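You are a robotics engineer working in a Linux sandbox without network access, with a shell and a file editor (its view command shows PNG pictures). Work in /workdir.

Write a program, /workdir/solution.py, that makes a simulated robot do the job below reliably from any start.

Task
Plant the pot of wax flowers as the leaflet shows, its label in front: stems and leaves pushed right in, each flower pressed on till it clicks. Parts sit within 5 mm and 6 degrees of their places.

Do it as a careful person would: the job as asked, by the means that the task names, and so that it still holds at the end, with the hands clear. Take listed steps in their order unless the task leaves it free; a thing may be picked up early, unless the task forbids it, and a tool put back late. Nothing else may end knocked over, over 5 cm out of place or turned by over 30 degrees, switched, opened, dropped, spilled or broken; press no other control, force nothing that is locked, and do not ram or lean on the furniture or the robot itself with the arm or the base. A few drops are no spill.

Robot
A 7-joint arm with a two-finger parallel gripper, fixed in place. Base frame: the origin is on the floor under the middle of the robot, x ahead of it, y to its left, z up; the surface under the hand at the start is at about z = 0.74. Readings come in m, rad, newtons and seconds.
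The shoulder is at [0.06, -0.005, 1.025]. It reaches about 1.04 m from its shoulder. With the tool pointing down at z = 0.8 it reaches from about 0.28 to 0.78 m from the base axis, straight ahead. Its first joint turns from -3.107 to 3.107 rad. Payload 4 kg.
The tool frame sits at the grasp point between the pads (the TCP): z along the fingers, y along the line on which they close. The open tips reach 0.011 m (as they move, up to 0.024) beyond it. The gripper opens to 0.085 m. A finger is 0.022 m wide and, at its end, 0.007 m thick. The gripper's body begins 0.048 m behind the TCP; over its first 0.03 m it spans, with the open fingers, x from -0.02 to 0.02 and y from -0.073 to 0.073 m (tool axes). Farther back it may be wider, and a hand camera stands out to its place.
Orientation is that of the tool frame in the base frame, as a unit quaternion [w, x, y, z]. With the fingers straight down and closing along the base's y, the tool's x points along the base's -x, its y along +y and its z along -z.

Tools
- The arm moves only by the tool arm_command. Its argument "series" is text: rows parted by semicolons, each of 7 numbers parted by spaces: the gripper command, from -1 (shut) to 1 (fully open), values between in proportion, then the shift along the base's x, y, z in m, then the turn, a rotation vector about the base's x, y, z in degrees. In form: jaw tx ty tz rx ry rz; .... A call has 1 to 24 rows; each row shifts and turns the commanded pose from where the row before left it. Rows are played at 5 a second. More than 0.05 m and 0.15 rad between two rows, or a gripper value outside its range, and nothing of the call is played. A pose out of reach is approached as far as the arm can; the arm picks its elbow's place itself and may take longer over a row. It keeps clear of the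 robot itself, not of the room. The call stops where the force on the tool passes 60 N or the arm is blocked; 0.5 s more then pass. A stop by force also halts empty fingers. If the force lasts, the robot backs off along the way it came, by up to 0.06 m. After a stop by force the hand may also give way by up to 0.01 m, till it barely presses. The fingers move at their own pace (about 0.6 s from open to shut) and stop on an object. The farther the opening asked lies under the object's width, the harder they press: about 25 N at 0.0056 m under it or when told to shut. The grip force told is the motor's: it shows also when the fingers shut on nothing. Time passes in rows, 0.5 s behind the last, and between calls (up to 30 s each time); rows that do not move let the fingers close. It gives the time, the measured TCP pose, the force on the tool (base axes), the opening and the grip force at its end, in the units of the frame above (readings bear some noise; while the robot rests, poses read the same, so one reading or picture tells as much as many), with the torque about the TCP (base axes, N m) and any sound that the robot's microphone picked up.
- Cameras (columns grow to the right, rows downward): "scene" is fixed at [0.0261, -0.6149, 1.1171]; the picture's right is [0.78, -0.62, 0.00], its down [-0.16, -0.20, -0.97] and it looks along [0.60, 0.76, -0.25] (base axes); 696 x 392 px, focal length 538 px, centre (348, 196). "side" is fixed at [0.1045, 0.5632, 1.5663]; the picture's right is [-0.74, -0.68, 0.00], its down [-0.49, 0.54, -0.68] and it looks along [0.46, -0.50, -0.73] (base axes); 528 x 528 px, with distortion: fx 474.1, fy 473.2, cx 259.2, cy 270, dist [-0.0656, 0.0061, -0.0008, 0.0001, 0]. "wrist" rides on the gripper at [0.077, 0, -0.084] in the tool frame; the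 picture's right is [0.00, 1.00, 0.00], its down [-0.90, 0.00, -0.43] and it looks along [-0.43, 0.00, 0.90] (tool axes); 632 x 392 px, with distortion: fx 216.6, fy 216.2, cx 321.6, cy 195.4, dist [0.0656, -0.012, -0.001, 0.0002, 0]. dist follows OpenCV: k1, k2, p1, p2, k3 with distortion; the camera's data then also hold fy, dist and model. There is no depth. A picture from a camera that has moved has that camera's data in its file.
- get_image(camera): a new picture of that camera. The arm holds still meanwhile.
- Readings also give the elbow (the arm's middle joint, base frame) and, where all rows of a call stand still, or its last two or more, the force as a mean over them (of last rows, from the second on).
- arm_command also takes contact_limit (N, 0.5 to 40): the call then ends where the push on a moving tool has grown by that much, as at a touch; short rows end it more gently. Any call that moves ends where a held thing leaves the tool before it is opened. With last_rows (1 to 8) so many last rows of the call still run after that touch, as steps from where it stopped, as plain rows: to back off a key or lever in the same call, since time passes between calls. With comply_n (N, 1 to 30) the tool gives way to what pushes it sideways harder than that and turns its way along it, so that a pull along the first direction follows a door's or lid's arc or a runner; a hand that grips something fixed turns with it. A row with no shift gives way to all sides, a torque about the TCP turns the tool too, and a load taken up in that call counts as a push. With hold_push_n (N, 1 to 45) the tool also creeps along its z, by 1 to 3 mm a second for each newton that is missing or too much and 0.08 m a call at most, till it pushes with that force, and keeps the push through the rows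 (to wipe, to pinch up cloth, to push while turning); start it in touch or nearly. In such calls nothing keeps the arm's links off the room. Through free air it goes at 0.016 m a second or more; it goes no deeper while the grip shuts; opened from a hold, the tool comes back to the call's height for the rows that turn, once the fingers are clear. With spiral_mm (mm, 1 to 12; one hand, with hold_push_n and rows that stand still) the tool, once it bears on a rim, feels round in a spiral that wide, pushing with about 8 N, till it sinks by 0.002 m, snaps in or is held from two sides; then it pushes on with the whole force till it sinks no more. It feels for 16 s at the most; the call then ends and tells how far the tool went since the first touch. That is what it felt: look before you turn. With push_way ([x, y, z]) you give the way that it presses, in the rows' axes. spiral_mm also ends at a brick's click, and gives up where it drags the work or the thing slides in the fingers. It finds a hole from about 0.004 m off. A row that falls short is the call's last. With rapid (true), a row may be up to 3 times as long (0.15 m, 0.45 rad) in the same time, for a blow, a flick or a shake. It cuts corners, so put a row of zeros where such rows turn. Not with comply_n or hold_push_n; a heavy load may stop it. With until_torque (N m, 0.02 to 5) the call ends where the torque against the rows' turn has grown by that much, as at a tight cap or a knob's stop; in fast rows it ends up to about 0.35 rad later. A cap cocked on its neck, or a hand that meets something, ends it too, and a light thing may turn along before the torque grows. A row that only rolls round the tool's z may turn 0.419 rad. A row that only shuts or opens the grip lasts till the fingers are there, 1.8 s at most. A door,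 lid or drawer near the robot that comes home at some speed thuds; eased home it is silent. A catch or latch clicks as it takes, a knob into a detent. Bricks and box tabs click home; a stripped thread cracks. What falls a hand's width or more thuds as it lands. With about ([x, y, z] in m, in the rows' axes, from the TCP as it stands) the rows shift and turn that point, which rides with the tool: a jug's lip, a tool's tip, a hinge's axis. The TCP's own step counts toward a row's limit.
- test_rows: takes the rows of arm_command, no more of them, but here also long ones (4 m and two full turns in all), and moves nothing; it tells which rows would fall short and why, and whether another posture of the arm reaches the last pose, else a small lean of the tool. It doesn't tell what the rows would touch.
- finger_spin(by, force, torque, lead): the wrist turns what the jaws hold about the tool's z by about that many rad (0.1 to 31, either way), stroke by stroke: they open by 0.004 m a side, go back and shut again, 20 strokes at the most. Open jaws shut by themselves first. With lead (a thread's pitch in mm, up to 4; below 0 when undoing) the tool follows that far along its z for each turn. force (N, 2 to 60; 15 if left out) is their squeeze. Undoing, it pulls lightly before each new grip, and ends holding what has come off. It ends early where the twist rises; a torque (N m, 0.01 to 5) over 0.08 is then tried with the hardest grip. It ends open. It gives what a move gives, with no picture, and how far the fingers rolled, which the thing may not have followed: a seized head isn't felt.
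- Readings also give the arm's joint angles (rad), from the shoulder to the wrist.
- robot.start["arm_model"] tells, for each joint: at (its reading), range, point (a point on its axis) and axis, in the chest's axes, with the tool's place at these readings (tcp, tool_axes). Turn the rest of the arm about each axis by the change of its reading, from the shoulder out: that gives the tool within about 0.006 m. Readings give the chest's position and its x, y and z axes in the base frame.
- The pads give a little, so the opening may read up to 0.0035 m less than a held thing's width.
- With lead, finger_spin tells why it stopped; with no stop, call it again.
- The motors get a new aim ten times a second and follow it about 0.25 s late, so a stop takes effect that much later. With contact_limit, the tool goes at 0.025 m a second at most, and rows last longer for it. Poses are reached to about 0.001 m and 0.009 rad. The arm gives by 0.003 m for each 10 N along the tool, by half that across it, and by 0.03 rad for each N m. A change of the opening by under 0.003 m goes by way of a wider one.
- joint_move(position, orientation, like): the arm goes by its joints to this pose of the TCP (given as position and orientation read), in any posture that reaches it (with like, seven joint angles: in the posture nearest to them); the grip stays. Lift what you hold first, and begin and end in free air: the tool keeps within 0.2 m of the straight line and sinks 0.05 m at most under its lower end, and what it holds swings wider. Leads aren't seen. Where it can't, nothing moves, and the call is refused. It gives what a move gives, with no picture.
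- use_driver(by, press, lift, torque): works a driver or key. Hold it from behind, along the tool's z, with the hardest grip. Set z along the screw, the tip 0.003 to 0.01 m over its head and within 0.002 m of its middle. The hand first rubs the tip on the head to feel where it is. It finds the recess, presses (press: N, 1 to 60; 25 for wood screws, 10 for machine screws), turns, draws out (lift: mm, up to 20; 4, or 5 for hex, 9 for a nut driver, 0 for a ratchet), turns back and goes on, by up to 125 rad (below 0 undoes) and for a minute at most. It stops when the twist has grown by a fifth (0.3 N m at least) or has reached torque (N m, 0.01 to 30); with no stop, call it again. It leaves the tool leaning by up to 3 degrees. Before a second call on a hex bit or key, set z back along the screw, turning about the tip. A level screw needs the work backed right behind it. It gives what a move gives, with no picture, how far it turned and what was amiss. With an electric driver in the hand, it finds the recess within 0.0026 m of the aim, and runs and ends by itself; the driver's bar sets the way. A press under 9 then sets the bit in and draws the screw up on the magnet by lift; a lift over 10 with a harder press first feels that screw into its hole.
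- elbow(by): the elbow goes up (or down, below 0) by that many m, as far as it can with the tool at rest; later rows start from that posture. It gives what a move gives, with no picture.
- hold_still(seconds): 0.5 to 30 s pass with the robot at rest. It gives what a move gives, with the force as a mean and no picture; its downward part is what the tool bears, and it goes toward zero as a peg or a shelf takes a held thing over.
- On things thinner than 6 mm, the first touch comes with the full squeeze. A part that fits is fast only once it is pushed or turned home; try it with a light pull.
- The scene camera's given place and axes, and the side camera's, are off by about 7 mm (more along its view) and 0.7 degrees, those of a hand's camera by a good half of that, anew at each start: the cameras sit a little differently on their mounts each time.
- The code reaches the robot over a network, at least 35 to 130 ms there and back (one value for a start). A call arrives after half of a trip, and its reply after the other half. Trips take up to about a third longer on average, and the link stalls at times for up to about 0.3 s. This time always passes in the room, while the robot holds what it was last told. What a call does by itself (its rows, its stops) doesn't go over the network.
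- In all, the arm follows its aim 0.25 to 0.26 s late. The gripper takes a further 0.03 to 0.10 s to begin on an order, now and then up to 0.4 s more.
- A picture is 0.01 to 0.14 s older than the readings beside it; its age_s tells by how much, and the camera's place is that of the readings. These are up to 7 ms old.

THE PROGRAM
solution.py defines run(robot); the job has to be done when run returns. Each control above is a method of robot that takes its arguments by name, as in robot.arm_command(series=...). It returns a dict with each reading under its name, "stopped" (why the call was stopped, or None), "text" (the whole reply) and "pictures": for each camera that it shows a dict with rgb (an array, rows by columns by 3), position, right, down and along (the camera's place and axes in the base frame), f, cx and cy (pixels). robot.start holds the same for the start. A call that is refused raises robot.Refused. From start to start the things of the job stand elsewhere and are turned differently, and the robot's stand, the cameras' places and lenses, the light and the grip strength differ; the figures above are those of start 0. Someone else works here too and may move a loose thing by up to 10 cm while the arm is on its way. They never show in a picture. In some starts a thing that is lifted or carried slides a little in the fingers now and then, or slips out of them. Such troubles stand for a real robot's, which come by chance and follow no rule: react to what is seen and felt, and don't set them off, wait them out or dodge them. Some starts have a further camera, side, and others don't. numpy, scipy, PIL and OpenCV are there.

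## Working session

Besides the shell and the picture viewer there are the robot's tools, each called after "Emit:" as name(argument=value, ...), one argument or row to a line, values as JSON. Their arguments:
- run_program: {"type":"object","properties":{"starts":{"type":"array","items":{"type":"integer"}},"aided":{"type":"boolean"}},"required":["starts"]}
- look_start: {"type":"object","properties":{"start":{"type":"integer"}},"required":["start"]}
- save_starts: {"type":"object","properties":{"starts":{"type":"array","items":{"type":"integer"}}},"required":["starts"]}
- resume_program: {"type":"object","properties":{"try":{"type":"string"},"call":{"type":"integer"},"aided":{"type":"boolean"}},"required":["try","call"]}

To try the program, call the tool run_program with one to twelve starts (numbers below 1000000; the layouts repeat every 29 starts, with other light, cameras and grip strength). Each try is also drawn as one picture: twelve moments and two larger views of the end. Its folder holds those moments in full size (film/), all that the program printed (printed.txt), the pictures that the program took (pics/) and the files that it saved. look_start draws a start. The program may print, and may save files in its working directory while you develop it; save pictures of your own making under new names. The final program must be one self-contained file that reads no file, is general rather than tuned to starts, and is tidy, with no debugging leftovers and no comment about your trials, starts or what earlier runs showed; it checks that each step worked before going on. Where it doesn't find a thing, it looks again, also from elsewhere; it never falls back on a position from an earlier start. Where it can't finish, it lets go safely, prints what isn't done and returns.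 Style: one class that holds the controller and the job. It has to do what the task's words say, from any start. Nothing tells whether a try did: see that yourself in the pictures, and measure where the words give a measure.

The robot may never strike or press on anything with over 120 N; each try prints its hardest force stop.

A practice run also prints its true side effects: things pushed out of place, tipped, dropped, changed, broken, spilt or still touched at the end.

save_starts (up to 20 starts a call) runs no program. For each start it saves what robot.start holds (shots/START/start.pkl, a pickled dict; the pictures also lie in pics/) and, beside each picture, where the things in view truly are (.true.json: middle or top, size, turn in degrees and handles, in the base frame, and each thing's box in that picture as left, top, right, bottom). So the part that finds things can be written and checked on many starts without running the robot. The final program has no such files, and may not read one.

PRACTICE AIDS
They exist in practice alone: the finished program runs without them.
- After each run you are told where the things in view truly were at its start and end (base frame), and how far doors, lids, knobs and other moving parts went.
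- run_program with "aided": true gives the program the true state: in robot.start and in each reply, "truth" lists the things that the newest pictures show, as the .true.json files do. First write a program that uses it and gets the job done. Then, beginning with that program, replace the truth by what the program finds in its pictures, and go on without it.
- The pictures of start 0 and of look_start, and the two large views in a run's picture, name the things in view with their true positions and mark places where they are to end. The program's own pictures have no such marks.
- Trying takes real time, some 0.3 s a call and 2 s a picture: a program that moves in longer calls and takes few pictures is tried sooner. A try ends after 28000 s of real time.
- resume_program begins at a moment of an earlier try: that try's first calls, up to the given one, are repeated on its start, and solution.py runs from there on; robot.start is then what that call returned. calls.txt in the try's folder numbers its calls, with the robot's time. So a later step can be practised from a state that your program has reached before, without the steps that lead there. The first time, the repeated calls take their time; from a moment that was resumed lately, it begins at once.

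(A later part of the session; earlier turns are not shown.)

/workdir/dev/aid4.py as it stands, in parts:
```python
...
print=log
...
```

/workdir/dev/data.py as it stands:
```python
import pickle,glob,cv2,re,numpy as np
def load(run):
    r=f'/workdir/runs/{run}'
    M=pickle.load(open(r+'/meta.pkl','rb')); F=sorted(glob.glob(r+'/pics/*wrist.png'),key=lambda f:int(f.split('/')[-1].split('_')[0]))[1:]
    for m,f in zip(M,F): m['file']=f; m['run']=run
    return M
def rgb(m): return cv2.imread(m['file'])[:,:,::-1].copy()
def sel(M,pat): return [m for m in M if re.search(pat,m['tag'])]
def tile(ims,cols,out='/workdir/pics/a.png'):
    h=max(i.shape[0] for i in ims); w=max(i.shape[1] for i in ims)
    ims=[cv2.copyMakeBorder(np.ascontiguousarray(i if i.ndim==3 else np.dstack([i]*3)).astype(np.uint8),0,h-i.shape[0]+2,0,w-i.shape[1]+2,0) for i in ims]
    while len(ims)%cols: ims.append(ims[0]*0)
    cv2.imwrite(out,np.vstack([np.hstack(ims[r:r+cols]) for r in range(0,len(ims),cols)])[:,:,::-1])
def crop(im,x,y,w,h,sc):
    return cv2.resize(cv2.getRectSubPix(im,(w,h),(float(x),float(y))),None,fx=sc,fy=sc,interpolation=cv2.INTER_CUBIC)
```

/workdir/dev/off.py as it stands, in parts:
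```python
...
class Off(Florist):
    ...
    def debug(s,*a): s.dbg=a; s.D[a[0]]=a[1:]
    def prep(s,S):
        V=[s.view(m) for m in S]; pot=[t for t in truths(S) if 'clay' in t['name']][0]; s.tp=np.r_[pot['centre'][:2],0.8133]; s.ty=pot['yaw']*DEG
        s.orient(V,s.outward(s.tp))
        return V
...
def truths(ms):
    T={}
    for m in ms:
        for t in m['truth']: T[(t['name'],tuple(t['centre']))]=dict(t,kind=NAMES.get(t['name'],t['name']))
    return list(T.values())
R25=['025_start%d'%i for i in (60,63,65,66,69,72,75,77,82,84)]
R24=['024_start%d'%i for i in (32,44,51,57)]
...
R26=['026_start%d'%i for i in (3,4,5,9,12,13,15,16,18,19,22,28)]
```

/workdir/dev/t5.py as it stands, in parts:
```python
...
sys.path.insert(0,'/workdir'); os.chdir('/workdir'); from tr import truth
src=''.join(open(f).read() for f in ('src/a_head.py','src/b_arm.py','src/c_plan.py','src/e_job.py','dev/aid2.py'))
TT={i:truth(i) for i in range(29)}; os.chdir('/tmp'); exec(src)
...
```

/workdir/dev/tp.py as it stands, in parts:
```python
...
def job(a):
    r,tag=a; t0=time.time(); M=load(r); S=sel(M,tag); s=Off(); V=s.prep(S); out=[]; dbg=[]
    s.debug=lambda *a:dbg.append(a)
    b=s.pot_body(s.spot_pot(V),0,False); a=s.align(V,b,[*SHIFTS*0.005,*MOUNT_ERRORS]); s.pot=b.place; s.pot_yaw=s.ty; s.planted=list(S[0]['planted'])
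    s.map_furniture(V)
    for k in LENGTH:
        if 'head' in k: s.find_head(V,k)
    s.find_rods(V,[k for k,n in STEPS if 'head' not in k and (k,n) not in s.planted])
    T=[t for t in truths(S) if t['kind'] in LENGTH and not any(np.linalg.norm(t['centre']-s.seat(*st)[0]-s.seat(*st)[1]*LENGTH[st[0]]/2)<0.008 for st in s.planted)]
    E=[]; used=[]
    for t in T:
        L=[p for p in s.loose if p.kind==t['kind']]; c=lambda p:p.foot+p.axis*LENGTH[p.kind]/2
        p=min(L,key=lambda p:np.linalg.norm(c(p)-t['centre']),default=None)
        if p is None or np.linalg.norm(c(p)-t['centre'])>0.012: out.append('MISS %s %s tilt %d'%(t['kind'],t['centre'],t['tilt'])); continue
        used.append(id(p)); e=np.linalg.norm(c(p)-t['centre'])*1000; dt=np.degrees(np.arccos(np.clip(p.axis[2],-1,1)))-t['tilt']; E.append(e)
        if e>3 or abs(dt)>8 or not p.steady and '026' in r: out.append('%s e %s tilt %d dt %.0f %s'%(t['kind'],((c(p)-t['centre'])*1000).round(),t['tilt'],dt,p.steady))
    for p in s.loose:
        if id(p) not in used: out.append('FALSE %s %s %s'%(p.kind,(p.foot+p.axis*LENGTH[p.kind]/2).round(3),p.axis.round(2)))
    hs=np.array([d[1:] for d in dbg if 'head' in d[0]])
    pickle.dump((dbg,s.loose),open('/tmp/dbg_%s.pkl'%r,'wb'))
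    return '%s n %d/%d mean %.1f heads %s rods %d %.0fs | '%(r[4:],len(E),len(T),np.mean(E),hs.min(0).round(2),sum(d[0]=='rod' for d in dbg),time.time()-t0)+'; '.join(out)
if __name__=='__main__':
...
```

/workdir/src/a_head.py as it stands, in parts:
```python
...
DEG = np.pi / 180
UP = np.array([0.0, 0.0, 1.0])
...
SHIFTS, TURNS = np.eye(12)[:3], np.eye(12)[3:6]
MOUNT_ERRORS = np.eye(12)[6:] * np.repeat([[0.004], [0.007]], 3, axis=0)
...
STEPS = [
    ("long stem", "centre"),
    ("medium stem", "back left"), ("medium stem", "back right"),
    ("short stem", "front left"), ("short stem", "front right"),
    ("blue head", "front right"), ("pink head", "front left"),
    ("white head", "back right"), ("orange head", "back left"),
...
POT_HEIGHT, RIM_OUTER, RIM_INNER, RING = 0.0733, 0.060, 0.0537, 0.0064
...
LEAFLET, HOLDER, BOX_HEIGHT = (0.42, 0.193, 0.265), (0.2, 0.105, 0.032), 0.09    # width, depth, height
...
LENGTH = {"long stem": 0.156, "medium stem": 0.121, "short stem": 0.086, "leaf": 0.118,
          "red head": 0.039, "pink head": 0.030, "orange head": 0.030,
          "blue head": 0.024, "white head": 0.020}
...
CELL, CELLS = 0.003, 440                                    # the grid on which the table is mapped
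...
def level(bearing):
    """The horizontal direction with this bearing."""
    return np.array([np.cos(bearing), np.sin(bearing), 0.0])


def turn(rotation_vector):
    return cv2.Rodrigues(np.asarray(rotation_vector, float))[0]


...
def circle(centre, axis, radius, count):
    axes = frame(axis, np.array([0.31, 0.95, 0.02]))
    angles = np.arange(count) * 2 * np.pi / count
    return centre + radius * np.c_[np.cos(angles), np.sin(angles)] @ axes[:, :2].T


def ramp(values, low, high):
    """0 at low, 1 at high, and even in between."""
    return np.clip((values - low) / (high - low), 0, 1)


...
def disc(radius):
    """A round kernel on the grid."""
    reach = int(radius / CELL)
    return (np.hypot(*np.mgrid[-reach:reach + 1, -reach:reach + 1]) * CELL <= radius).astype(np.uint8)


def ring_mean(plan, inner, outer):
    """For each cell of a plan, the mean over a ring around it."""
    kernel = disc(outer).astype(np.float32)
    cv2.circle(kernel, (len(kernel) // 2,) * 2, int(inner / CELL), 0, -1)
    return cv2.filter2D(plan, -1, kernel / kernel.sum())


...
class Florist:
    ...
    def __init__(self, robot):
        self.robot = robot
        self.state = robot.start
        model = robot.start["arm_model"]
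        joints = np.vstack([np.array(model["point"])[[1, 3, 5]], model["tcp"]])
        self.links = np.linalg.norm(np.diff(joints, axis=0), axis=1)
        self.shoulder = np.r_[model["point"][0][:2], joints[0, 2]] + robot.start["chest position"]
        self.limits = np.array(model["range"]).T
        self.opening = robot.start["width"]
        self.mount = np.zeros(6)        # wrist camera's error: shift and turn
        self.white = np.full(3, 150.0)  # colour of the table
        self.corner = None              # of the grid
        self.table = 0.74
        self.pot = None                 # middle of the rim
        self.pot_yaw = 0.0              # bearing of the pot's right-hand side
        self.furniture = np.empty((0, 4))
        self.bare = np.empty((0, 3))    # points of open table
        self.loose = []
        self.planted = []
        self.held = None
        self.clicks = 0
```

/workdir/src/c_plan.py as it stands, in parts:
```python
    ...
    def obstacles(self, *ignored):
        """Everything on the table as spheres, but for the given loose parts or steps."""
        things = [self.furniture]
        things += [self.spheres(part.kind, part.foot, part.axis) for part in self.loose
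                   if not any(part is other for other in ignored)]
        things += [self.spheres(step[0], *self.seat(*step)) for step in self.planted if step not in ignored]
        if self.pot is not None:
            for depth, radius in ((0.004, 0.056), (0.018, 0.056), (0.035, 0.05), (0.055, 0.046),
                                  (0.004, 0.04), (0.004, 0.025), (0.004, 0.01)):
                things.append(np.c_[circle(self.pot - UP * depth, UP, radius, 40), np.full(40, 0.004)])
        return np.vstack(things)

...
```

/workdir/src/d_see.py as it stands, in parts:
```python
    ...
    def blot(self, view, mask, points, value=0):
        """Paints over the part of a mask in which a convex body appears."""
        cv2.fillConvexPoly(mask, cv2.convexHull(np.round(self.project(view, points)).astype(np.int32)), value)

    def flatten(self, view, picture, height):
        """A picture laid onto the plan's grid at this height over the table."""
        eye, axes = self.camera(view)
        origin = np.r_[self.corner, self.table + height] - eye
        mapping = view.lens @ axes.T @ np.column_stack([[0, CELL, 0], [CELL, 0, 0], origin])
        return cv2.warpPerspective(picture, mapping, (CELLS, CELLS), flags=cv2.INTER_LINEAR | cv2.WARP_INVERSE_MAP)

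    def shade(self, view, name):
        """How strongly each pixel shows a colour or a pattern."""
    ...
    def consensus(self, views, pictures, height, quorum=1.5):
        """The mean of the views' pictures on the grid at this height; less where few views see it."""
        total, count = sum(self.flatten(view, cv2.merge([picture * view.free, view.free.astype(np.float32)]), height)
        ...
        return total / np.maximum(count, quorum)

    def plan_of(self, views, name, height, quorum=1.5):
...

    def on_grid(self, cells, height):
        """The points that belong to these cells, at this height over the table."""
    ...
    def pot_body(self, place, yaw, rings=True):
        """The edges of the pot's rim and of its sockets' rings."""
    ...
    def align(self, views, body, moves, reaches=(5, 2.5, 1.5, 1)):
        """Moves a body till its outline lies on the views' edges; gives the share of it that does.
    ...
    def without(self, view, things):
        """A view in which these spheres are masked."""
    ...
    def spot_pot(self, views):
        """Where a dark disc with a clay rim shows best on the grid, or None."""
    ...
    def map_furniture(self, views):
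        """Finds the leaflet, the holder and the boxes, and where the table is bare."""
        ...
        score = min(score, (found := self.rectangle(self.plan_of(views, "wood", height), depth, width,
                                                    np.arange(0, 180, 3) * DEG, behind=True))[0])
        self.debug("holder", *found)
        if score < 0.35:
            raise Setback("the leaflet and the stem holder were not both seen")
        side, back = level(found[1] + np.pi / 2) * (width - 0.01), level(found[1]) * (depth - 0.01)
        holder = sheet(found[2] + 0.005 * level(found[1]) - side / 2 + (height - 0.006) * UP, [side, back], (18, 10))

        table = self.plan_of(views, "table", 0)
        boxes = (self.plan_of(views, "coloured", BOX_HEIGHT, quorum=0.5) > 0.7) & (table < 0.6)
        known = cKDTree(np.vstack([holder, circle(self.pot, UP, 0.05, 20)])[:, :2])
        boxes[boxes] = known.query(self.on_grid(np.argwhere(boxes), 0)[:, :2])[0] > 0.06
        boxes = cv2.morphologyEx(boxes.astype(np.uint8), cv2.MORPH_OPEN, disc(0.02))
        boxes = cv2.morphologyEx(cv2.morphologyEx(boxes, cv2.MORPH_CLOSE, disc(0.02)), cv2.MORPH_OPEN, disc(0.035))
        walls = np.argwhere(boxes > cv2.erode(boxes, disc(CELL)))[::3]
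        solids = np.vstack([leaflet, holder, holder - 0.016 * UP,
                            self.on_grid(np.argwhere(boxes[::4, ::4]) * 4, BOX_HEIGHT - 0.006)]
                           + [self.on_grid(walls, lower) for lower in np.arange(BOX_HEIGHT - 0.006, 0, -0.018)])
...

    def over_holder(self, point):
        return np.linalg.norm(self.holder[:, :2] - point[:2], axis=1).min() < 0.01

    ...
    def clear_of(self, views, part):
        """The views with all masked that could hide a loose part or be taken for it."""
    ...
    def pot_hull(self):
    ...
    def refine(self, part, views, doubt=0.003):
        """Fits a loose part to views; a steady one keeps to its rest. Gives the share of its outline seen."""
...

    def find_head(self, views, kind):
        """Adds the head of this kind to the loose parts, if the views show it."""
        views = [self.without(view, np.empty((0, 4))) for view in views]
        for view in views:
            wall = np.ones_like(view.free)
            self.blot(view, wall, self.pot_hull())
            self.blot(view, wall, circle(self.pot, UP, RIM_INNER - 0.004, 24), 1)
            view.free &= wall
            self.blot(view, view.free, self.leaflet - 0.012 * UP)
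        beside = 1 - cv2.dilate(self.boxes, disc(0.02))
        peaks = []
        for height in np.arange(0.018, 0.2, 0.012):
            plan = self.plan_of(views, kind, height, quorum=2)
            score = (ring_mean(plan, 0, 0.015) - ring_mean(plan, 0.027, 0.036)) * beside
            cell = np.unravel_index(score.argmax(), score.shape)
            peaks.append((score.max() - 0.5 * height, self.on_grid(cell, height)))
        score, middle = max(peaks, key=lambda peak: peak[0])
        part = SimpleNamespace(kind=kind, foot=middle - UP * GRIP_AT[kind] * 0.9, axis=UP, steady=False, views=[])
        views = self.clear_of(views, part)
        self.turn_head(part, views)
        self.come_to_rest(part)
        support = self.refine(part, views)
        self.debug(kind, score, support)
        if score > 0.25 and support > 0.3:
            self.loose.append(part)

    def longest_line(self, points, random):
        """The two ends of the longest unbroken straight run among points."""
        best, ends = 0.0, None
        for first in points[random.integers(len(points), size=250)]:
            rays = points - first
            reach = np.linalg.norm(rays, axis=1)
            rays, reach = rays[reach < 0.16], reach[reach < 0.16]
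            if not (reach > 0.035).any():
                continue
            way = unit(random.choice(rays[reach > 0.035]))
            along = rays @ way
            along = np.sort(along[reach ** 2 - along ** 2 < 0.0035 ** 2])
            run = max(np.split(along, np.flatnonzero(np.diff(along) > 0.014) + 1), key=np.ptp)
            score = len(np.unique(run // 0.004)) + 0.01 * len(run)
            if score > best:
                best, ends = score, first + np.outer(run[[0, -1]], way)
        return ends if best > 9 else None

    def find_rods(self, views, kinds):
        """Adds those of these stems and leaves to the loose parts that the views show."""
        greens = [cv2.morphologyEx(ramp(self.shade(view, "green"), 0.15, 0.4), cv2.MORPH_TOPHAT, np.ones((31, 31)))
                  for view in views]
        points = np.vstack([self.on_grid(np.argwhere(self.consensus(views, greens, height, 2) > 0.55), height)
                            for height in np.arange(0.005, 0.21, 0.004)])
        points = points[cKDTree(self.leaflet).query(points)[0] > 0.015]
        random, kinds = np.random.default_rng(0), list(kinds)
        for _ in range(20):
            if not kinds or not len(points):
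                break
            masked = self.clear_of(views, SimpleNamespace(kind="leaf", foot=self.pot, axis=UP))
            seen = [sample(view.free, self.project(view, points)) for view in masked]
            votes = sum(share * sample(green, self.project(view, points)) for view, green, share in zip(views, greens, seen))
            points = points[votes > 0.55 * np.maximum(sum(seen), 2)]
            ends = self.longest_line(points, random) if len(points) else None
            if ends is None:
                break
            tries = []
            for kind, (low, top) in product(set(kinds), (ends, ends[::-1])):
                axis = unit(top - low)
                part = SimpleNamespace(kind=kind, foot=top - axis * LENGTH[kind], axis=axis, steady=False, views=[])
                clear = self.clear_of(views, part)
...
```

View /workdir/start0/pics/000_side.png

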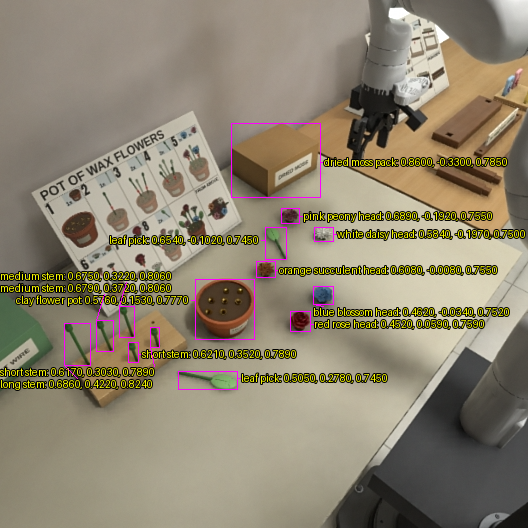

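```bash
cd /workdir && cat > /tmp/v1.py <<'E'
exec(open('dev/off.py').read())
M=load(sys.argv[1]); S=sel(M,sys.argv[2])
tile([cv2.resize(rgb(m),None,fx=0.75,fy=0.75,interpolation=cv2.INTER_AREA) for m in S],4)
for t in truths(S): print(t['kind'],t['centre'],t['size'],t['yaw'],t['tilt'])
E
python3 /tmp/v1.py 026_start4 ^survey
```

```text
clay flower pot [0.6, -0.09, 0.777] [0.12, 0.117, 0.075] -90.0 0
short stem [0.531, 0.177, 0.789] [0.013, 0.013, 0.086] -75.0 0
short stem [0.544, 0.129, 0.789] [0.013, 0.013, 0.086] -75.0 0
medium stem [0.578, 0.216, 0.806] [0.013, 0.013, 0.121] -75.0 0
medium stem [0.591, 0.168, 0.806] [0.013, 0.013, 0.121] -75.0 0
long stem [0.567, 0.265, 0.824] [0.013, 0.013, 0.156] -75.0 1
leaf [0.481, -0.1, 0.745] [0.032, 0.01, 0.118] 15.0 90
leaf [0.726, 0.172, 0.745] [0.032, 0.01, 0.118] -77.0 90
pink head [0.545, -0.521, 0.755] [0.046, 0.045, 0.03] 90.0 0
blue head [0.7, -0.04, 0.752] [0.044, 0.045, 0.024] -6.0 0
orange head [0.572, -0.408, 0.755] [0.045, 0.044, 0.03] -15.0 0
white head [0.588, -0.267, 0.75] [0.047, 0.047, 0.02] 61.0 0
red head [0.686, -0.29, 0.759] [0.042, 0.041, 0.039] 22.0 0
stem holder [0.558, 0.185, 0.756] [0.2, 0.105, 0.032] -75.0 0
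flower pot leaflet [0.867, -0.145, 0.873] [0.42, 0.193, 0.265] -90.0 0
florist wire pack [0.86, 0.35, 0.785] [0.2, 0.15, 0.09] -85.0 0
dried moss pack [0.86, -0.53, 0.785] [0.2, 0.15, 0.09] -95.0 0
```

View /workdir/pics/a.png

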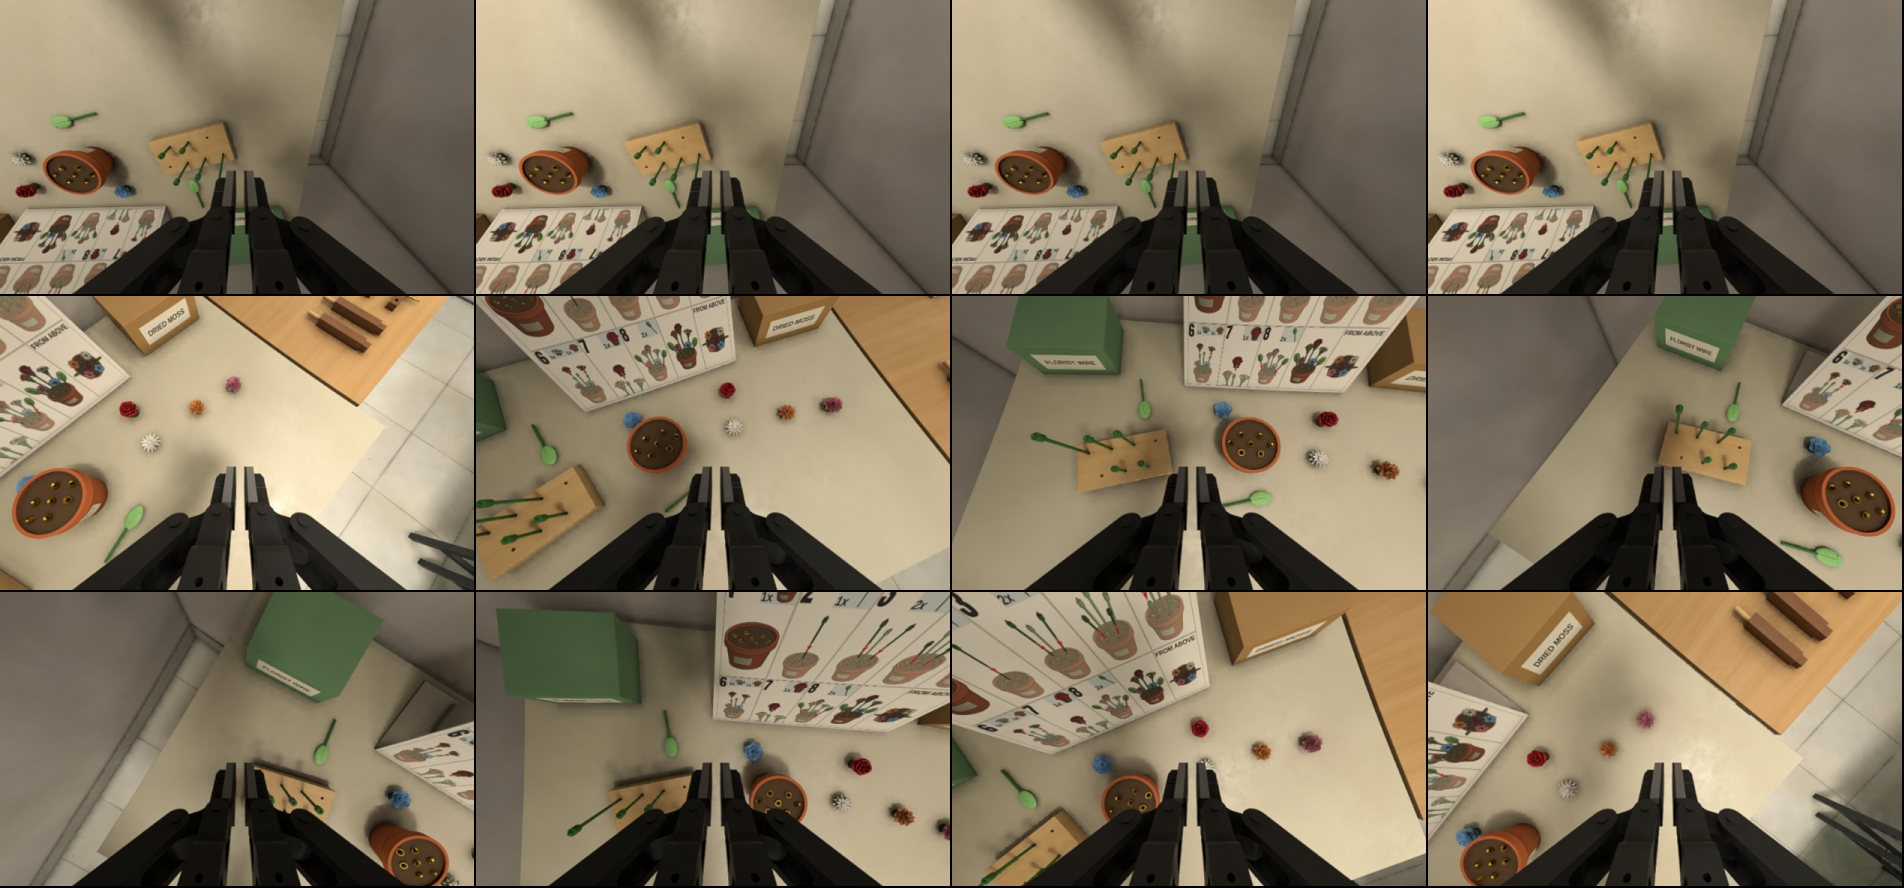

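```bash
cd /workdir && for r in runs/026*; do echo $r $(grep -c "no view" $r/log.txt) $(grep -E "surveyed|Error|parts" $r/log.txt | tr '\n' ' '); done; head -8 runs/026_start4/log.txt; cat > /tmp/v2.py <<'E'
exec(open('dev/off.py').read())
for r in R26:
    S=sel(load(r),'^survey'); print(r,[tuple(np.round(m['position'],2)) for m in S[:5]])
E
python3 /tmp/v2.py | sed 's/np.float64//g; s/[()]//g' | cut -c1-200
```

```text
runs/026_start12 4 12 parts 1428 surveyed 51.9
runs/026_start13 4 12 parts 1080 surveyed 49.0
runs/026_start15 4 12 parts 1428 surveyed 47.7
runs/026_start16 4 12 parts 1428 surveyed 48.3
runs/026_start18 4 12 parts 1080 surveyed 53.1
runs/026_start19 4 12 parts 1428 surveyed 54.7
runs/026_start22 4 12 parts 1080 surveyed 52.0
runs/026_start28 4 12 parts 1096 surveyed 49.9
runs/026_start3 4 12 parts 1444 surveyed 50.4
runs/026_start4 4 12 parts 1428 surveyed 51.6
runs/026_start5 4 12 parts 1428 surveyed 50.0
runs/026_start9 4 12 parts 1080 surveyed 49.9
no view 0.5677394898304302 0.6
no view 0.07904729927201798 0.6
no view -0.4096448912863943 0.6
no view -0.8983370818448067 0.6
  !! posture off [-0.846  -0.0409  0.      2.1931  0.      0.2999 -0.    ] [-0.641 -0.047  0.204  2.196  0.028  0.304 -0.021]
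  !! posture off [-0.846  -0.0409  0.      2.1931  0.      0.2999 -0.    ] [-0.641 -0.047  0.202  2.196  0.03   0.304 -0.023]
  !! posture off [ 0.0616 -0.0409  0.      2.1931  0.      0.2999 -0.    ] [-0.171 -0.035 -0.227  2.187 -0.01   0.3    0.009]
  !! posture off [ 0.0616 -0.0409  0.      2.1931  0.      0.2999 -0.    ] [-0.169 -0.035 -0.222  2.187 -0.03   0.3    0.035]
026_start3 [0.36, 0.22, 1.17, 0.36, 0.22, 1.17, 0.36, 0.22, 1.17, 0.36, 0.22, 1.17, 0.42, -0.26, 1.15]
026_start4 [0.36, 0.31, 1.16, 0.36, 0.31, 1.16, 0.36, 0.31, 1.16, 0.36, 0.31, 1.16, 0.36, -0.34, 1.15]
026_start5 [0.39, -0.09, 1.18, 0.39, -0.09, 1.18, 0.39, -0.09, 1.18, 0.39, -0.09, 1.18, 0.34, 0.35, 1.15]
026_start9 [0.38, 0.08, 1.2, 0.38, 0.08, 1.2, 0.38, 0.08, 1.2, 0.38, 0.08, 1.2, 0.48, 0.15, 1.15]
026_start12 [0.39, 0.27, 1.09, 0.39, 0.27, 1.09, 0.39, 0.27, 1.09, 0.39, 0.27, 1.09, 0.47, -0.18, 1.15]
026_start13 [0.12, 0.41, 1.15, 0.12, 0.41, 1.15, 0.12, 0.41, 1.15, 0.12, 0.41, 1.15, 0.49, -0.13, 1.15]
026_start15 [0.36, -0.22, 1.15, 0.36, -0.22, 1.15, 0.36, -0.22, 1.15, 0.36, -0.22, 1.15, 0.35, 0.34, 1.15]
026_start16 [0.26, 0.31, 1.18, 0.26, 0.31, 1.18, 0.26, 0.31, 1.18, 0.26, 0.31, 1.18, 0.47, -0.18, 1.15]
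026_start18 [0.35, 0.17, 1.16, 0.35, 0.17, 1.16, 0.35, 0.17, 1.16, 0.35, 0.17, 1.16, 0.31, -0.38, 1.15]
026_start19 [0.29, 0.28, 1.13, 0.29, 0.28, 1.13, 0.29, 0.28, 1.13, 0.29, 0.28, 1.13, 0.44, -0.24, 1.15]
026_start22 [0.22, 0.35, 1.11, 0.22, 0.35, 1.11, 0.22, 0.35, 1.11, 0.22, 0.35, 1.11, 0.49, -0.13, 1.15]
026_start28 [0.34, -0.19, 1.19, 0.34, -0.19, 1.19, 0.34, -0.19, 1.19, 0.34, -0.19, 1.19, 0.36, 0.34, 1.15]
```

```bash
cd /workdir && cat >> dev/data.py <<'E'
def distinct(S):
    out=[]
    for m in S:
        if not out or np.linalg.norm(np.array(m['position'])-out[-1]['position'])>0.003: out.append(m)
    return out
E
cat > /tmp/v3.py <<'E'
exec(open('dev/off.py').read())
ims=[]
for r in sys.argv[1:]:
    S=distinct(sel(load(r),'^survey' if '026' in r else 'resurvey')); s=Off(); V=s.prep(S)
    b=s.pot_body(s.spot_pot(V),0,False); a=s.align(V,b,[*SHIFTS*0.005,*MOUNT_ERRORS]); s.pot=b.place; s.pot_yaw=s.ty
    s.map_furniture(V); print(len(V),s.mount,b.place-s.tp)
    greens=[cv2.morphologyEx(ramp(s.shade(v,'green'),0.15,0.4),cv2.MORPH_TOPHAT,np.ones((31,31))) for v in V]
    H=np.arange(0.005,0.21,0.004); C=np.array([s.consensus(V,greens,h,2) for h in H])
    cnt=sum(s.flatten(v,v.free.astype(np.float32),0.15) for v in V)
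    im=np.dstack([C.max(0)>.55,C.max(0),C[0]])*255; im=im.astype(np.uint8).copy()
    for p in s.furniture: 
        q=((p[:2]-s.corner)/CELL).astype(int)
        if 0<=q.min() and q.max()<CELLS and im[q[0],q[1]].max()<200: im[q[0],q[1]]=(120,120,120)
    ims+=[im[::-1,::-1],(cnt[::-1,::-1]*28),np.clip(s.plan_of(V,'table',0)[::-1,::-1]*255,0,255)]
tile(ims,3)
E
python3 -W ignore /tmp/v3.py 026_start4 026_start13
```

```text
9 [ 0.0023 -0.0026  0.0043  0.0037  0.002   0.001 ] [-0.0009 -0.0009  0.0004]
9 [ 0.0001 -0.0028 -0.0028 -0.0026 -0.0021 -0.0007] [0.0023 0.0008 0.0006]
```

View /workdir/pics/a.png

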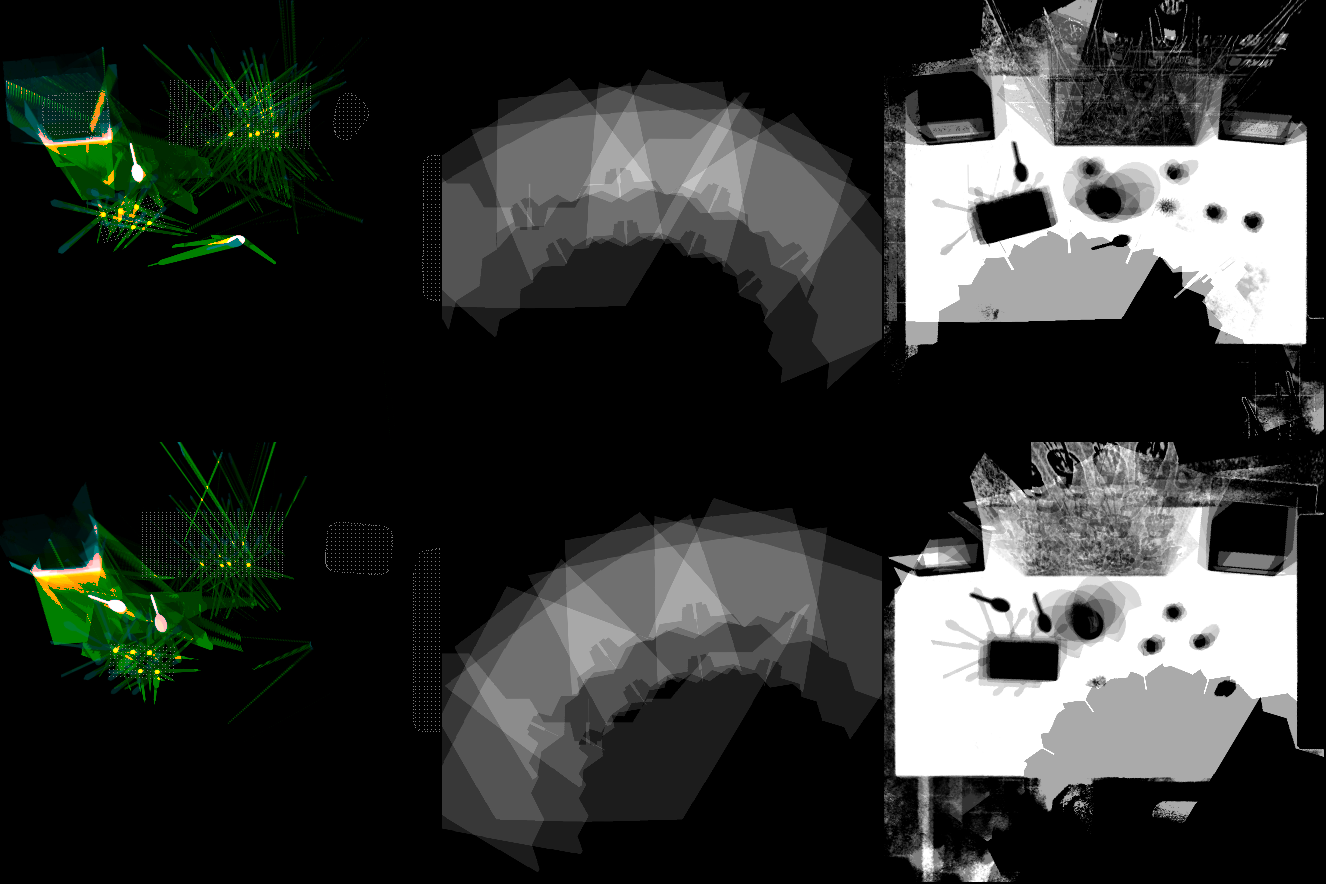

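```bash
cd /workdir && cat > /tmp/v4.py <<'E'
import json,glob,numpy as np
np.set_printoptions(precision=3,suppress=True,linewidth=220)
for n in range(29):
    T={}
    for f in glob.glob(f'shots/{n}/**/*.true.json',recursive=True)+glob.glob(f'shots/{n}/*.true.json'):
        d=json.load(open(f)); d=d if isinstance(d,list) else d.get('things',d)
        for t in d: T[(t['name'],tuple(t.get('centre',t.get('middle',[0]))))]=t
    L=[t for t in T.values() if 'leaflet' in t['name']]; 
    if not L: print(n,'no leaflet'); continue
    L=L[0]; y=np.radians(L['yaw']); R=np.array([[np.cos(y),np.sin(y)],[-np.sin(y),np.cos(y)]]); loc=lambda t:R@(np.array(t['centre'][:2])-L['centre'][:2])+[0,0.0965]
    H=[t for t in T.values() if 'holder' in t['name']]; st=''
    if H:
        H=H[0]; y=np.radians(H['yaw']); Q=np.array([[np.cos(y),np.sin(y)],[-np.sin(y),np.cos(y)]])
        st=' '.join('%s%d,%d'%(t['name'][0],*(1000*Q@(np.array(t['centre'][:2])-H['centre'][:2])).round()) for t in sorted(T.values(),key=lambda t:t['name']) if t['name'].endswith('stem'))
    P=[loc(t) for t in T.values() if 'head' in t['name'] or 'leaf pick' in t['name']]
    print(n,L['centre'][:2],L['yaw'],[(loc(t).round(2).tolist(),t['yaw']-L['yaw'],t['size']) for t in T.values() if 'pack' in t['name']][:1],'parts y %.2f..%.2f x %.2f..%.2f'%(np.min(P,0)[1],np.max(P,0)[1],np.min(P,0)[0],np.max(P,0)[0]),st)
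E
python3 /tmp/v4.py
```

```text
0 no leaflet
1 no leaflet
2 [0.869, 0.11] -90.0 [] parts y -0.28..-0.07 x -0.24..0.38 l-76,29 m-25,28 m25,28 s0,-28 s51,-28
3 no leaflet
4 no leaflet
5 no leaflet
6 no leaflet
7 [0.869, 0.11] -90.0 [] parts y -0.25..-0.05 x -0.43..0.35 l-75,31 m-25,28 m25,28 s0,-28 s50,-29
8 no leaflet
9 no leaflet
10 no leaflet
11 no leaflet
12 no leaflet
13 no leaflet
14 no leaflet
15 no leaflet
16 no leaflet
17 [0.866, 0.226] -90.0 [] parts y -0.33..0.01 x -0.08..0.47 l-76,30 m-25,28 m25,27 s-1,-28 s50,-29
18 no leaflet
19 no leaflet
20 no leaflet
21 no leaflet
22 no leaflet
23 no leaflet
24 no leaflet
25 no leaflet
26 no leaflet
27 no leaflet
28 no leaflet
```

```bash
cd /workdir && cat > /tmp/v4.py <<'E'
exec(open('dev/off.py').read())
for r in R26+R25+R24:
    T=truths(sel(load(r),'^survey'))
    L=[t for t in T if 'leaflet' in t['name']]
    if not L: print(r,'no leaflet'); continue
    L=L[0]; y=np.radians(L['yaw']); R=np.array([[np.cos(y),np.sin(y)],[-np.sin(y),np.cos(y)]]); loc=lambda t:R@(np.array(t['centre'][:2])-L['centre'][:2])+[0,0.0965]
    P=[loc(t) for t in T if 'head' in t['name'] or 'leaf pick' in t['name']]
    print(int(r.split('start')[1])%29,L['centre'][:2],L['yaw'],[(*loc(t).round(2).tolist(),t['yaw']-L['yaw']) for t in T if 'pack' in t['name']],'y %.2f..%.2f x %.2f..%.2f'%(np.min(P,0)[1],np.max(P,0)[1],np.min(P,0)[0],np.max(P,0)[0]),len(T))
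E
python3 /tmp/v4.py | sort -n
```

```text
2 [0.869, 0.11] -90.0 [(-0.44, 0.09, 5.0), (0.44, 0.09, -5.0)] y -0.28..-0.07 x -0.24..0.38 18
3 [0.869, 0.11] -90.0 [(-0.44, 0.09, 5.0), (0.44, 0.09, -5.0)] y -0.43..-0.02 x -0.22..0.37 18
3 [0.869, 0.11] -90.0 [(0.44, 0.09, -5.0)] y -0.43..-0.02 x -0.29..0.37 30
4 [0.867, -0.145] -90.0 [(-0.5, 0.09, 5.0), (0.38, 0.09, -5.0)] y -0.29..-0.04 x -0.32..0.38 17
5 [0.869, 0.11] -90.0 [(-0.44, 0.09, 5.0), (0.44, 0.09, -5.0)] y -0.38..0.04 x -0.26..0.35 18
5 [0.869, 0.11] -90.0 [(0.44, 0.09, -5.0), (-0.44, 0.09, 5.0)] y -0.38..0.04 x -0.26..0.35 17
7 [0.869, 0.11] -90.0 [(-0.44, 0.09, 5.0), (0.44, 0.09, -5.0)] y -0.25..-0.05 x -0.43..0.35 18
8 [0.853, -0.18] -90.0 [(-0.53, 0.1, 5.0), (0.35, 0.1, -5.0)] y -0.34..0.00 x -0.34..0.38 18
9 [0.919, -0.24] -90.0 [(-0.44, 0.09, 5.0)] y -0.39..-0.05 x -0.19..0.22 16
11 [0.906, -0.025] -91.0 [(-0.47, 0.09, 6.0), (0.4, 0.11, -4.0)] y -0.34..-0.11 x -0.15..0.32 18
12 [0.869, 0.11] -90.0 [(-0.44, 0.09, 5.0), (0.44, 0.09, -5.0)] y -0.34..-0.06 x -0.41..0.34 17
13 [0.869, 0.21] -90.0 [(0.44, 0.09, -5.0)] y -0.34..-0.07 x -0.32..0.36 16
14 [0.83, -0.068] -89.0 [(0.46, 0.12, -6.0), (-0.42, 0.13, 4.0)] y -0.36..-0.01 x -0.34..0.39 18
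15 [0.865, 0.049] -91.0 [(0.43, 0.1, -4.0)] y -0.29..-0.09 x -0.10..0.34 29
15 [0.865, 0.05] -91.0 [(0.43, 0.1, -4.0), (-0.45, 0.08, 6.0)] y -0.29..-0.09 x -0.10..0.34 17
16 [0.869, 0.11] -90.0 [(-0.44, 0.09, 5.0), (0.44, 0.09, -5.0)] y -0.43..-0.06 x -0.07..0.40 17
17 [0.866, 0.226] -90.0 [(0.51, 0.09, -5.0), (-0.37, 0.09, 5.0)] y -0.33..0.01 x -0.08..0.47 19
18 [0.858, -0.24] -86.0 [(-0.44, 0.18, 1.0)] y -0.27..-0.09 x -0.40..0.36 16
19 [0.869, 0.06] -90.0 [(-0.44, 0.09, 5.0), (0.44, 0.09, -5.0)] y -0.39..-0.04 x -0.11..0.34 17
19 [0.869, 0.06] -90.0 [(0.44, 0.09, -5.0), (-0.44, 0.09, 5.0)] y -0.39..-0.04 x -0.11..0.34 18
22 [0.826, 0.253] -84.0 [(0.48, 0.08, -11.0)] y -0.31..-0.03 x -0.32..0.39 16
22 [0.826, 0.253] -84.0 [(0.48, 0.08, -11.0)] y -0.31..-0.03 x -0.32..0.39 24
24 [0.551, -0.737] -133.0 [(-0.43, 0.11, 3.0)] y -0.38..-0.05 x -0.20..0.38 16
26 [0.919, 0.06] -90.0 [(-0.44, 0.09, 5.0), (0.44, 0.09, -5.0)] y -0.32..-0.06 x -0.43..0.35 18
28 [0.865, 0.15] -94.0 [(0.48, 0.17, -1.0)] y -0.35..0.06 x -0.34..0.40 17
28 [0.866, 0.149] -94.0 [] y -0.35..0.05 x -0.34..0.40 33
```

```bash
cd /workdir && python3 - <<'E'
import re
p='src/d_see.py'; s=open(p).read()
a=s.index('        table = self.plan_of(views, "table", 0)\n'); b=s.index('    def over_holder')
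s=s[:a]+'''        table = self.plan_of(views, "table", 0, quorum=0.5)
        cells = self.on_grid(np.moveaxis(np.mgrid[:CELLS, :CELLS], 0, -1), 0)
        behind, aside = (cells - front) @ level(bearing), np.abs((cells - front) @ level(bearing + np.pi / 2))
        boxes = cv2.morphologyEx((table < 0.4).astype(np.uint8), cv2.MORPH_OPEN, disc(0.006))
        boxes = cv2.morphologyEx(boxes * (aside > LEAFLET[0] / 2 + 0.02), cv2.MORPH_CLOSE, disc(0.02))
        boxes = cv2.morphologyEx(boxes * (np.abs(behind - 0.12) < 0.13), cv2.MORPH_OPEN, disc(0.035))
        walls = cells[boxes > cv2.erode(boxes, disc(CELL))][::4]
        backdrop = np.vstack([leaflet, cells[::5, ::5][boxes[::5, ::5] > 0] + UP * (BOX_HEIGHT - 0.006)]
                             + [walls + UP * height for height in np.arange(BOX_HEIGHT - 0.006, 0, -0.015)])
        self.backdrop, self.holder = (np.c_[points, np.full(len(points), 0.006)]
                                      for points in (backdrop, np.vstack([holder, holder - 0.016 * UP])))
        reach = np.linalg.norm(cells[..., :2] - self.shoulder[:2], axis=2)
        self.field = (behind < 0.1) & (aside < 0.62) & (np.abs(reach - 0.56) < 0.36) & (boxes == 0)
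        bare = cv2.erode(((table > 0.6) & self.field & (behind < 0)).astype(np.uint8), disc(0.045))
        self.bare = cells[::5, ::5][bare[::5, ::5] > 0]

'''+s[b:]
a=s.index('    def find_head'); b=s.index('    def longest_line')
s=s[:a]+'''    def find_head(self, views, kind):
        """The head of this kind, taken to stand upright, if the views show it."""
        views = self.clear_of(views, SimpleNamespace(kind=kind, foot=self.pot, axis=UP))
        for view in views:
            wall = np.ones_like(view.free)
            self.blot(view, wall, self.pot_hull())
            self.blot(view, wall, circle(self.pot, UP, RIM_INNER - 0.004, 24), 1)
            view.free &= wall
        shades = [np.maximum(self.shade(view, kind), 0.5 * ramp(self.shade(view, "green"), 0.15, 0.4)) for view in views]
        raised = np.zeros((CELLS, CELLS), np.uint8)
        for things in (self.holder[:, :2], circle(self.pot, UP, 0.06, 12)[:, :2]):
            cv2.fillConvexPoly(raised, cv2.convexHull(((things - self.corner) / CELL)[:, ::-1].astype(np.int32)), 1)
        peaks = []
        for height in np.arange(0.018, 0.22, 0.012):
            plan = self.consensus(views, shades, height, 2)
            score = (ring_mean(plan, 0, 0.017) - ring_mean(plan, 0.027, 0.036)) * (self.field if height < 0.02 else raised)
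            cell = np.unravel_index(score.argmax(), score.shape)
            peaks.append((score.max() - 0.5 * height, self.on_grid(cell, height)))
        score, middle = max(peaks, key=lambda peak: peak[0])
        part = SimpleNamespace(kind=kind, foot=middle - UP * 0.018, axis=UP, steady=middle[2] < self.table + 0.02, views=[])
        support = self.refine(part, self.clear_of(views, part))
        self.debug(kind, score, support)
        return part if score > 0.2 else None

'''+s[b:]
s=s.replace('''        points = points[cKDTree(self.leaflet).query(points)[0] > 0.015]
''','')
s=s.replace("self.consensus(views, greens, height, 2) > 0.55), height)","self.field * self.consensus(views, greens, height, 2.2) > 0.55), height)")
s=s.replace("np.maximum(sum(seen), 2)]","np.maximum(sum(seen), 2.2)]")
open(p,'w').write(s)
p='src/c_plan.py'; s=open(p).read()
s=s.replace("things = [self.furniture]","things = [self.backdrop, self.holder]")
open(p,'w').write(s)
p='src/a_head.py'; s=open(p).read()
s=s.replace("""        self.furniture = np.empty((0, 4))
""","""        self.backdrop = self.holder = np.empty((0, 4))    # leaflet and boxes, stem holder: as spheres
        self.field = None               # the cells of the grid where parts can be
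""")
open(p,'w').write(s)
p='dev/tp.py'; s=open(p).read()
s=s.replace("S=sel(M,tag)","S=distinct(sel(M,tag))")
s=s.replace("""    for k in LENGTH:
        if 'head' in k: s.find_head(V,k)
    s.find_rods(V,[k for k,n in STEPS if 'head' not in k and (k,n) not in s.planted])
""","""    V=[s.without(v,s.backdrop) for v in V]
    s.find_rods(V,[k for k,n in STEPS if 'head' not in k and (k,n) not in s.planted])
    for k in LENGTH:
        if 'head' in k: s.loose+=[p for p in [s.find_head(V,k)] if p]
""")
s=s.replace("T=[t for t in truths(S) if","T=[t for t in {(t['kind'],tuple(np.round(np.array(t['centre'])[:2]/0.004+.3))):t for t in truths(S)}.values() if")
s=s.replace("'; '.join(out)","'; '.join(out)[:420]").replace("if e>3 or abs(dt)>8 or not p.steady and '026' in r:","if e>3 and t['tilt']<5 or e>8 or abs(dt)>8 and 'head' not in p.kind or not p.steady and '026' in r:")
open(p,'w').write(s)
E
cat > /tmp/v5.py <<'E'
exec(open('dev/off.py').read())
ims=[]
for r in R26:
    S=distinct(sel(load(r),'^survey')); s=Off(); V=s.prep(S); s.pot=s.tp; s.map_furniture(V)
    t=np.clip(s.plan_of(V,'table',0,0.5)*200,0,255); im=np.dstack([t,t,t+55*s.field]).astype(np.uint8).copy()
    for P,c in ((s.backdrop,(255,0,0)),(s.holder,(255,255,0)),(s.bare,(0,160,0))):
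        for q in ((P[:,:2]-s.corner)/CELL).astype(int): cv2.circle(im,q[::-1].tolist(),1,c,-1)
    for t in truths(S):
        if 'pack' in t['name']:
            P=np.array([[-1,-1,0],[1,-1,0],[1,1,0],[-1,1,0]])*t['size']/2@turn(UP*t['yaw']*DEG).T+t['centre']; cv2.polylines(im,[((P[:,:2]-s.corner)/CELL)[:,::-1].astype(np.int32)],True,(0,255,255))
    ims.append(im[::-1,::-1]); print(len(s.backdrop),end=' ')
tile(ims,4)
E
python3 -W ignore /tmp/v5.py; OMP_NUM_THREADS=1 python3 -W ignore dev/tp.py a
```

```text
2473 2435 2365 2535 2351 2365 2427 2376 2223 2424 2397 2211 start3 n 10/12 mean 1.2 heads [0.49 0.62] rods 15 10s | MISS short stem [0.582, 0.345, 0.789] tilt 0; MISS short stem [0.582, 0.295, 0.789] tilt 0
start4 n 6/12 mean 1.4 heads [0.85 0.51] rods 20 12s | MISS short stem [0.531, 0.177, 0.789] tilt 0; MISS short stem [0.544, 0.129, 0.789] tilt 0; MISS medium stem [0.578, 0.216, 0.806] tilt 0; MISS medium stem [0.591, 0.168, 0.806] tilt 0; MISS long stem [0.567, 0.265, 0.824] tilt 1; MISS leaf [0.481, -0.1, 0.745] tilt 90; FALSE long stem [0.781 0.359 0.76 ] [-0.09  1.    0.  ]; FALSE medium stem [0.567 0.265 0.84 ] [0.02 0.02 1.  ]; FALSE short stem [0.578 0.215 0.824]
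start5 n 7/12 mean 2.0 heads [0.49 0.49] rods 20 16s | MISS short stem [0.523, 0.395, 0.789] tilt 0; MISS short stem [0.517, 0.345, 0.789] tilt 0; MISS medium stem [0.582, 0.412, 0.806] tilt 0; MISS medium stem [0.575, 0.362, 0.806] tilt 0; MISS leaf [0.432, 0.21, 0.745] tilt 90; white head e [ 4. -4.  0.] tilt 0 dt 0 True
start9 n 8/12 mean 1.5 heads [0.89 0.5 ] rods 20 13s | MISS short stem [0.547, 0.016, 0.789] tilt 0; MISS short stem [0.562, -0.032, 0.789] tilt 0; MISS medium stem [0.593, 0.057, 0.806] tilt 0; MISS medium stem [0.608, 0.009, 0.806] tilt 0; white head e [-1.  3.  0.] tilt 0 dt 0 True; red head e [-2. -2.  0.] tilt 0 dt 0 True
start12 n 7/12 mean 1.0 heads [0.44 0.2 ] rods 20 14s | MISS short stem [0.582, 0.345, 0.789] tilt 0; MISS short stem [0.582, 0.295, 0.789] tilt 0; MISS medium stem [0.638, 0.37, 0.806] tilt 0; MISS medium stem [0.638, 0.32, 0.806] tilt 0; MISS white head [0.434, -0.225, 0.75] tilt 0; FALSE white head [ 0.811 -0.106  0.75 ] [0. 0. 1.]
start13 n 8/12 mean 3.4 heads [0.48 0.54] rods 15 9s | MISS short stem [0.493, 0.425, 0.789] tilt 0; MISS short stem [0.491, 0.375, 0.789] tilt 0; MISS medium stem [0.549, 0.448, 0.806] tilt 0; MISS medium stem [0.548, 0.398, 0.806] tilt 0; pink head e [-3.  2.  0.] tilt 0 dt 0 True; blue head e [3. 0. 0.] tilt 0 dt 0 True; white head e [6. 5. 0.] tilt 0 dt 0 True; red head e [ 3. -2.  0.] tilt 0 dt 0 True; FALSE short stem [0.55  0.449 0.825] [-0.02 -0.02  1.  ]; FALSE 
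start15 n 8/12 mean 2.0 heads [0.73 0.45] rods 20 12s | MISS short stem [0.606, 0.34, 0.789] tilt 0; MISS short stem [0.58, 0.297, 0.789] tilt 0; MISS leaf [0.64, 0.154, 0.745] tilt 90; MISS leaf [0.485, 0.043, 0.745] tilt 90; orange head e [0. 3. 0.] tilt 0 dt 0 True; white head e [-0. -3.  0.] tilt 0 dt 0 True
start16 n 8/12 mean 1.6 heads [0.47 0.52] rods 20 15s | MISS short stem [0.534, 0.389, 0.789] tilt 0; MISS short stem [0.52, 0.341, 0.789] tilt 0; MISS medium stem [0.594, 0.398, 0.806] tilt 0; MISS medium stem [0.581, 0.349, 0.806] tilt 0; orange head e [-2.  3.  0.] tilt 0 dt 0 True
start18 n 10/12 mean 3.1 heads [0.82 0.5 ] rods 20 12s | MISS short stem [0.632, -0.005, 0.789] tilt 0; MISS short stem [0.632, -0.055, 0.789] tilt 0; long stem e [-0. -2. 11.] tilt 1 dt -0 False; white head e [ 1. -4.  0.] tilt 0 dt 0 True
start19 n 11/12 mean 1.6 heads [0.47 0.42] rods 20 11s | MISS leaf [0.408, 0.148, 0.745] tilt 90; white head e [ 3. -4.  0.] tilt 0 dt 0 True; red head e [ 1. -3.  0.] tilt 0 dt 0 True
start22 n 12/12 mean 1.5 heads [0.46 0.46] rods 11 8s | white head e [ 1. -6.  0.] tilt 0 dt 0 True; red head e [ 0. -4.  0.] tilt 0 dt 0 True
start28 n 6/12 mean 2.6 heads [0.45 0.25] rods 20 12s | MISS short stem [0.503, 0.289, 0.789] tilt 0; MISS short stem [0.506, 0.239, 0.789] tilt 0; MISS medium stem [0.557, 0.317, 0.806] tilt 0; MISS medium stem [0.56, 0.268, 0.806] tilt 0; MISS long stem [0.556, 0.368, 0.824] tilt 1; MISS leaf [0.43, 0.309, 0.745] tilt 90; white head e [-1. -5.  0.] tilt 0 dt 0 True; FALSE long stem [0.427 0.295 0.758] [-0.29 -0.93  0.24]; FALSE medium stem [0.556 0.369 0.84 ] [0.03 0.01
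```

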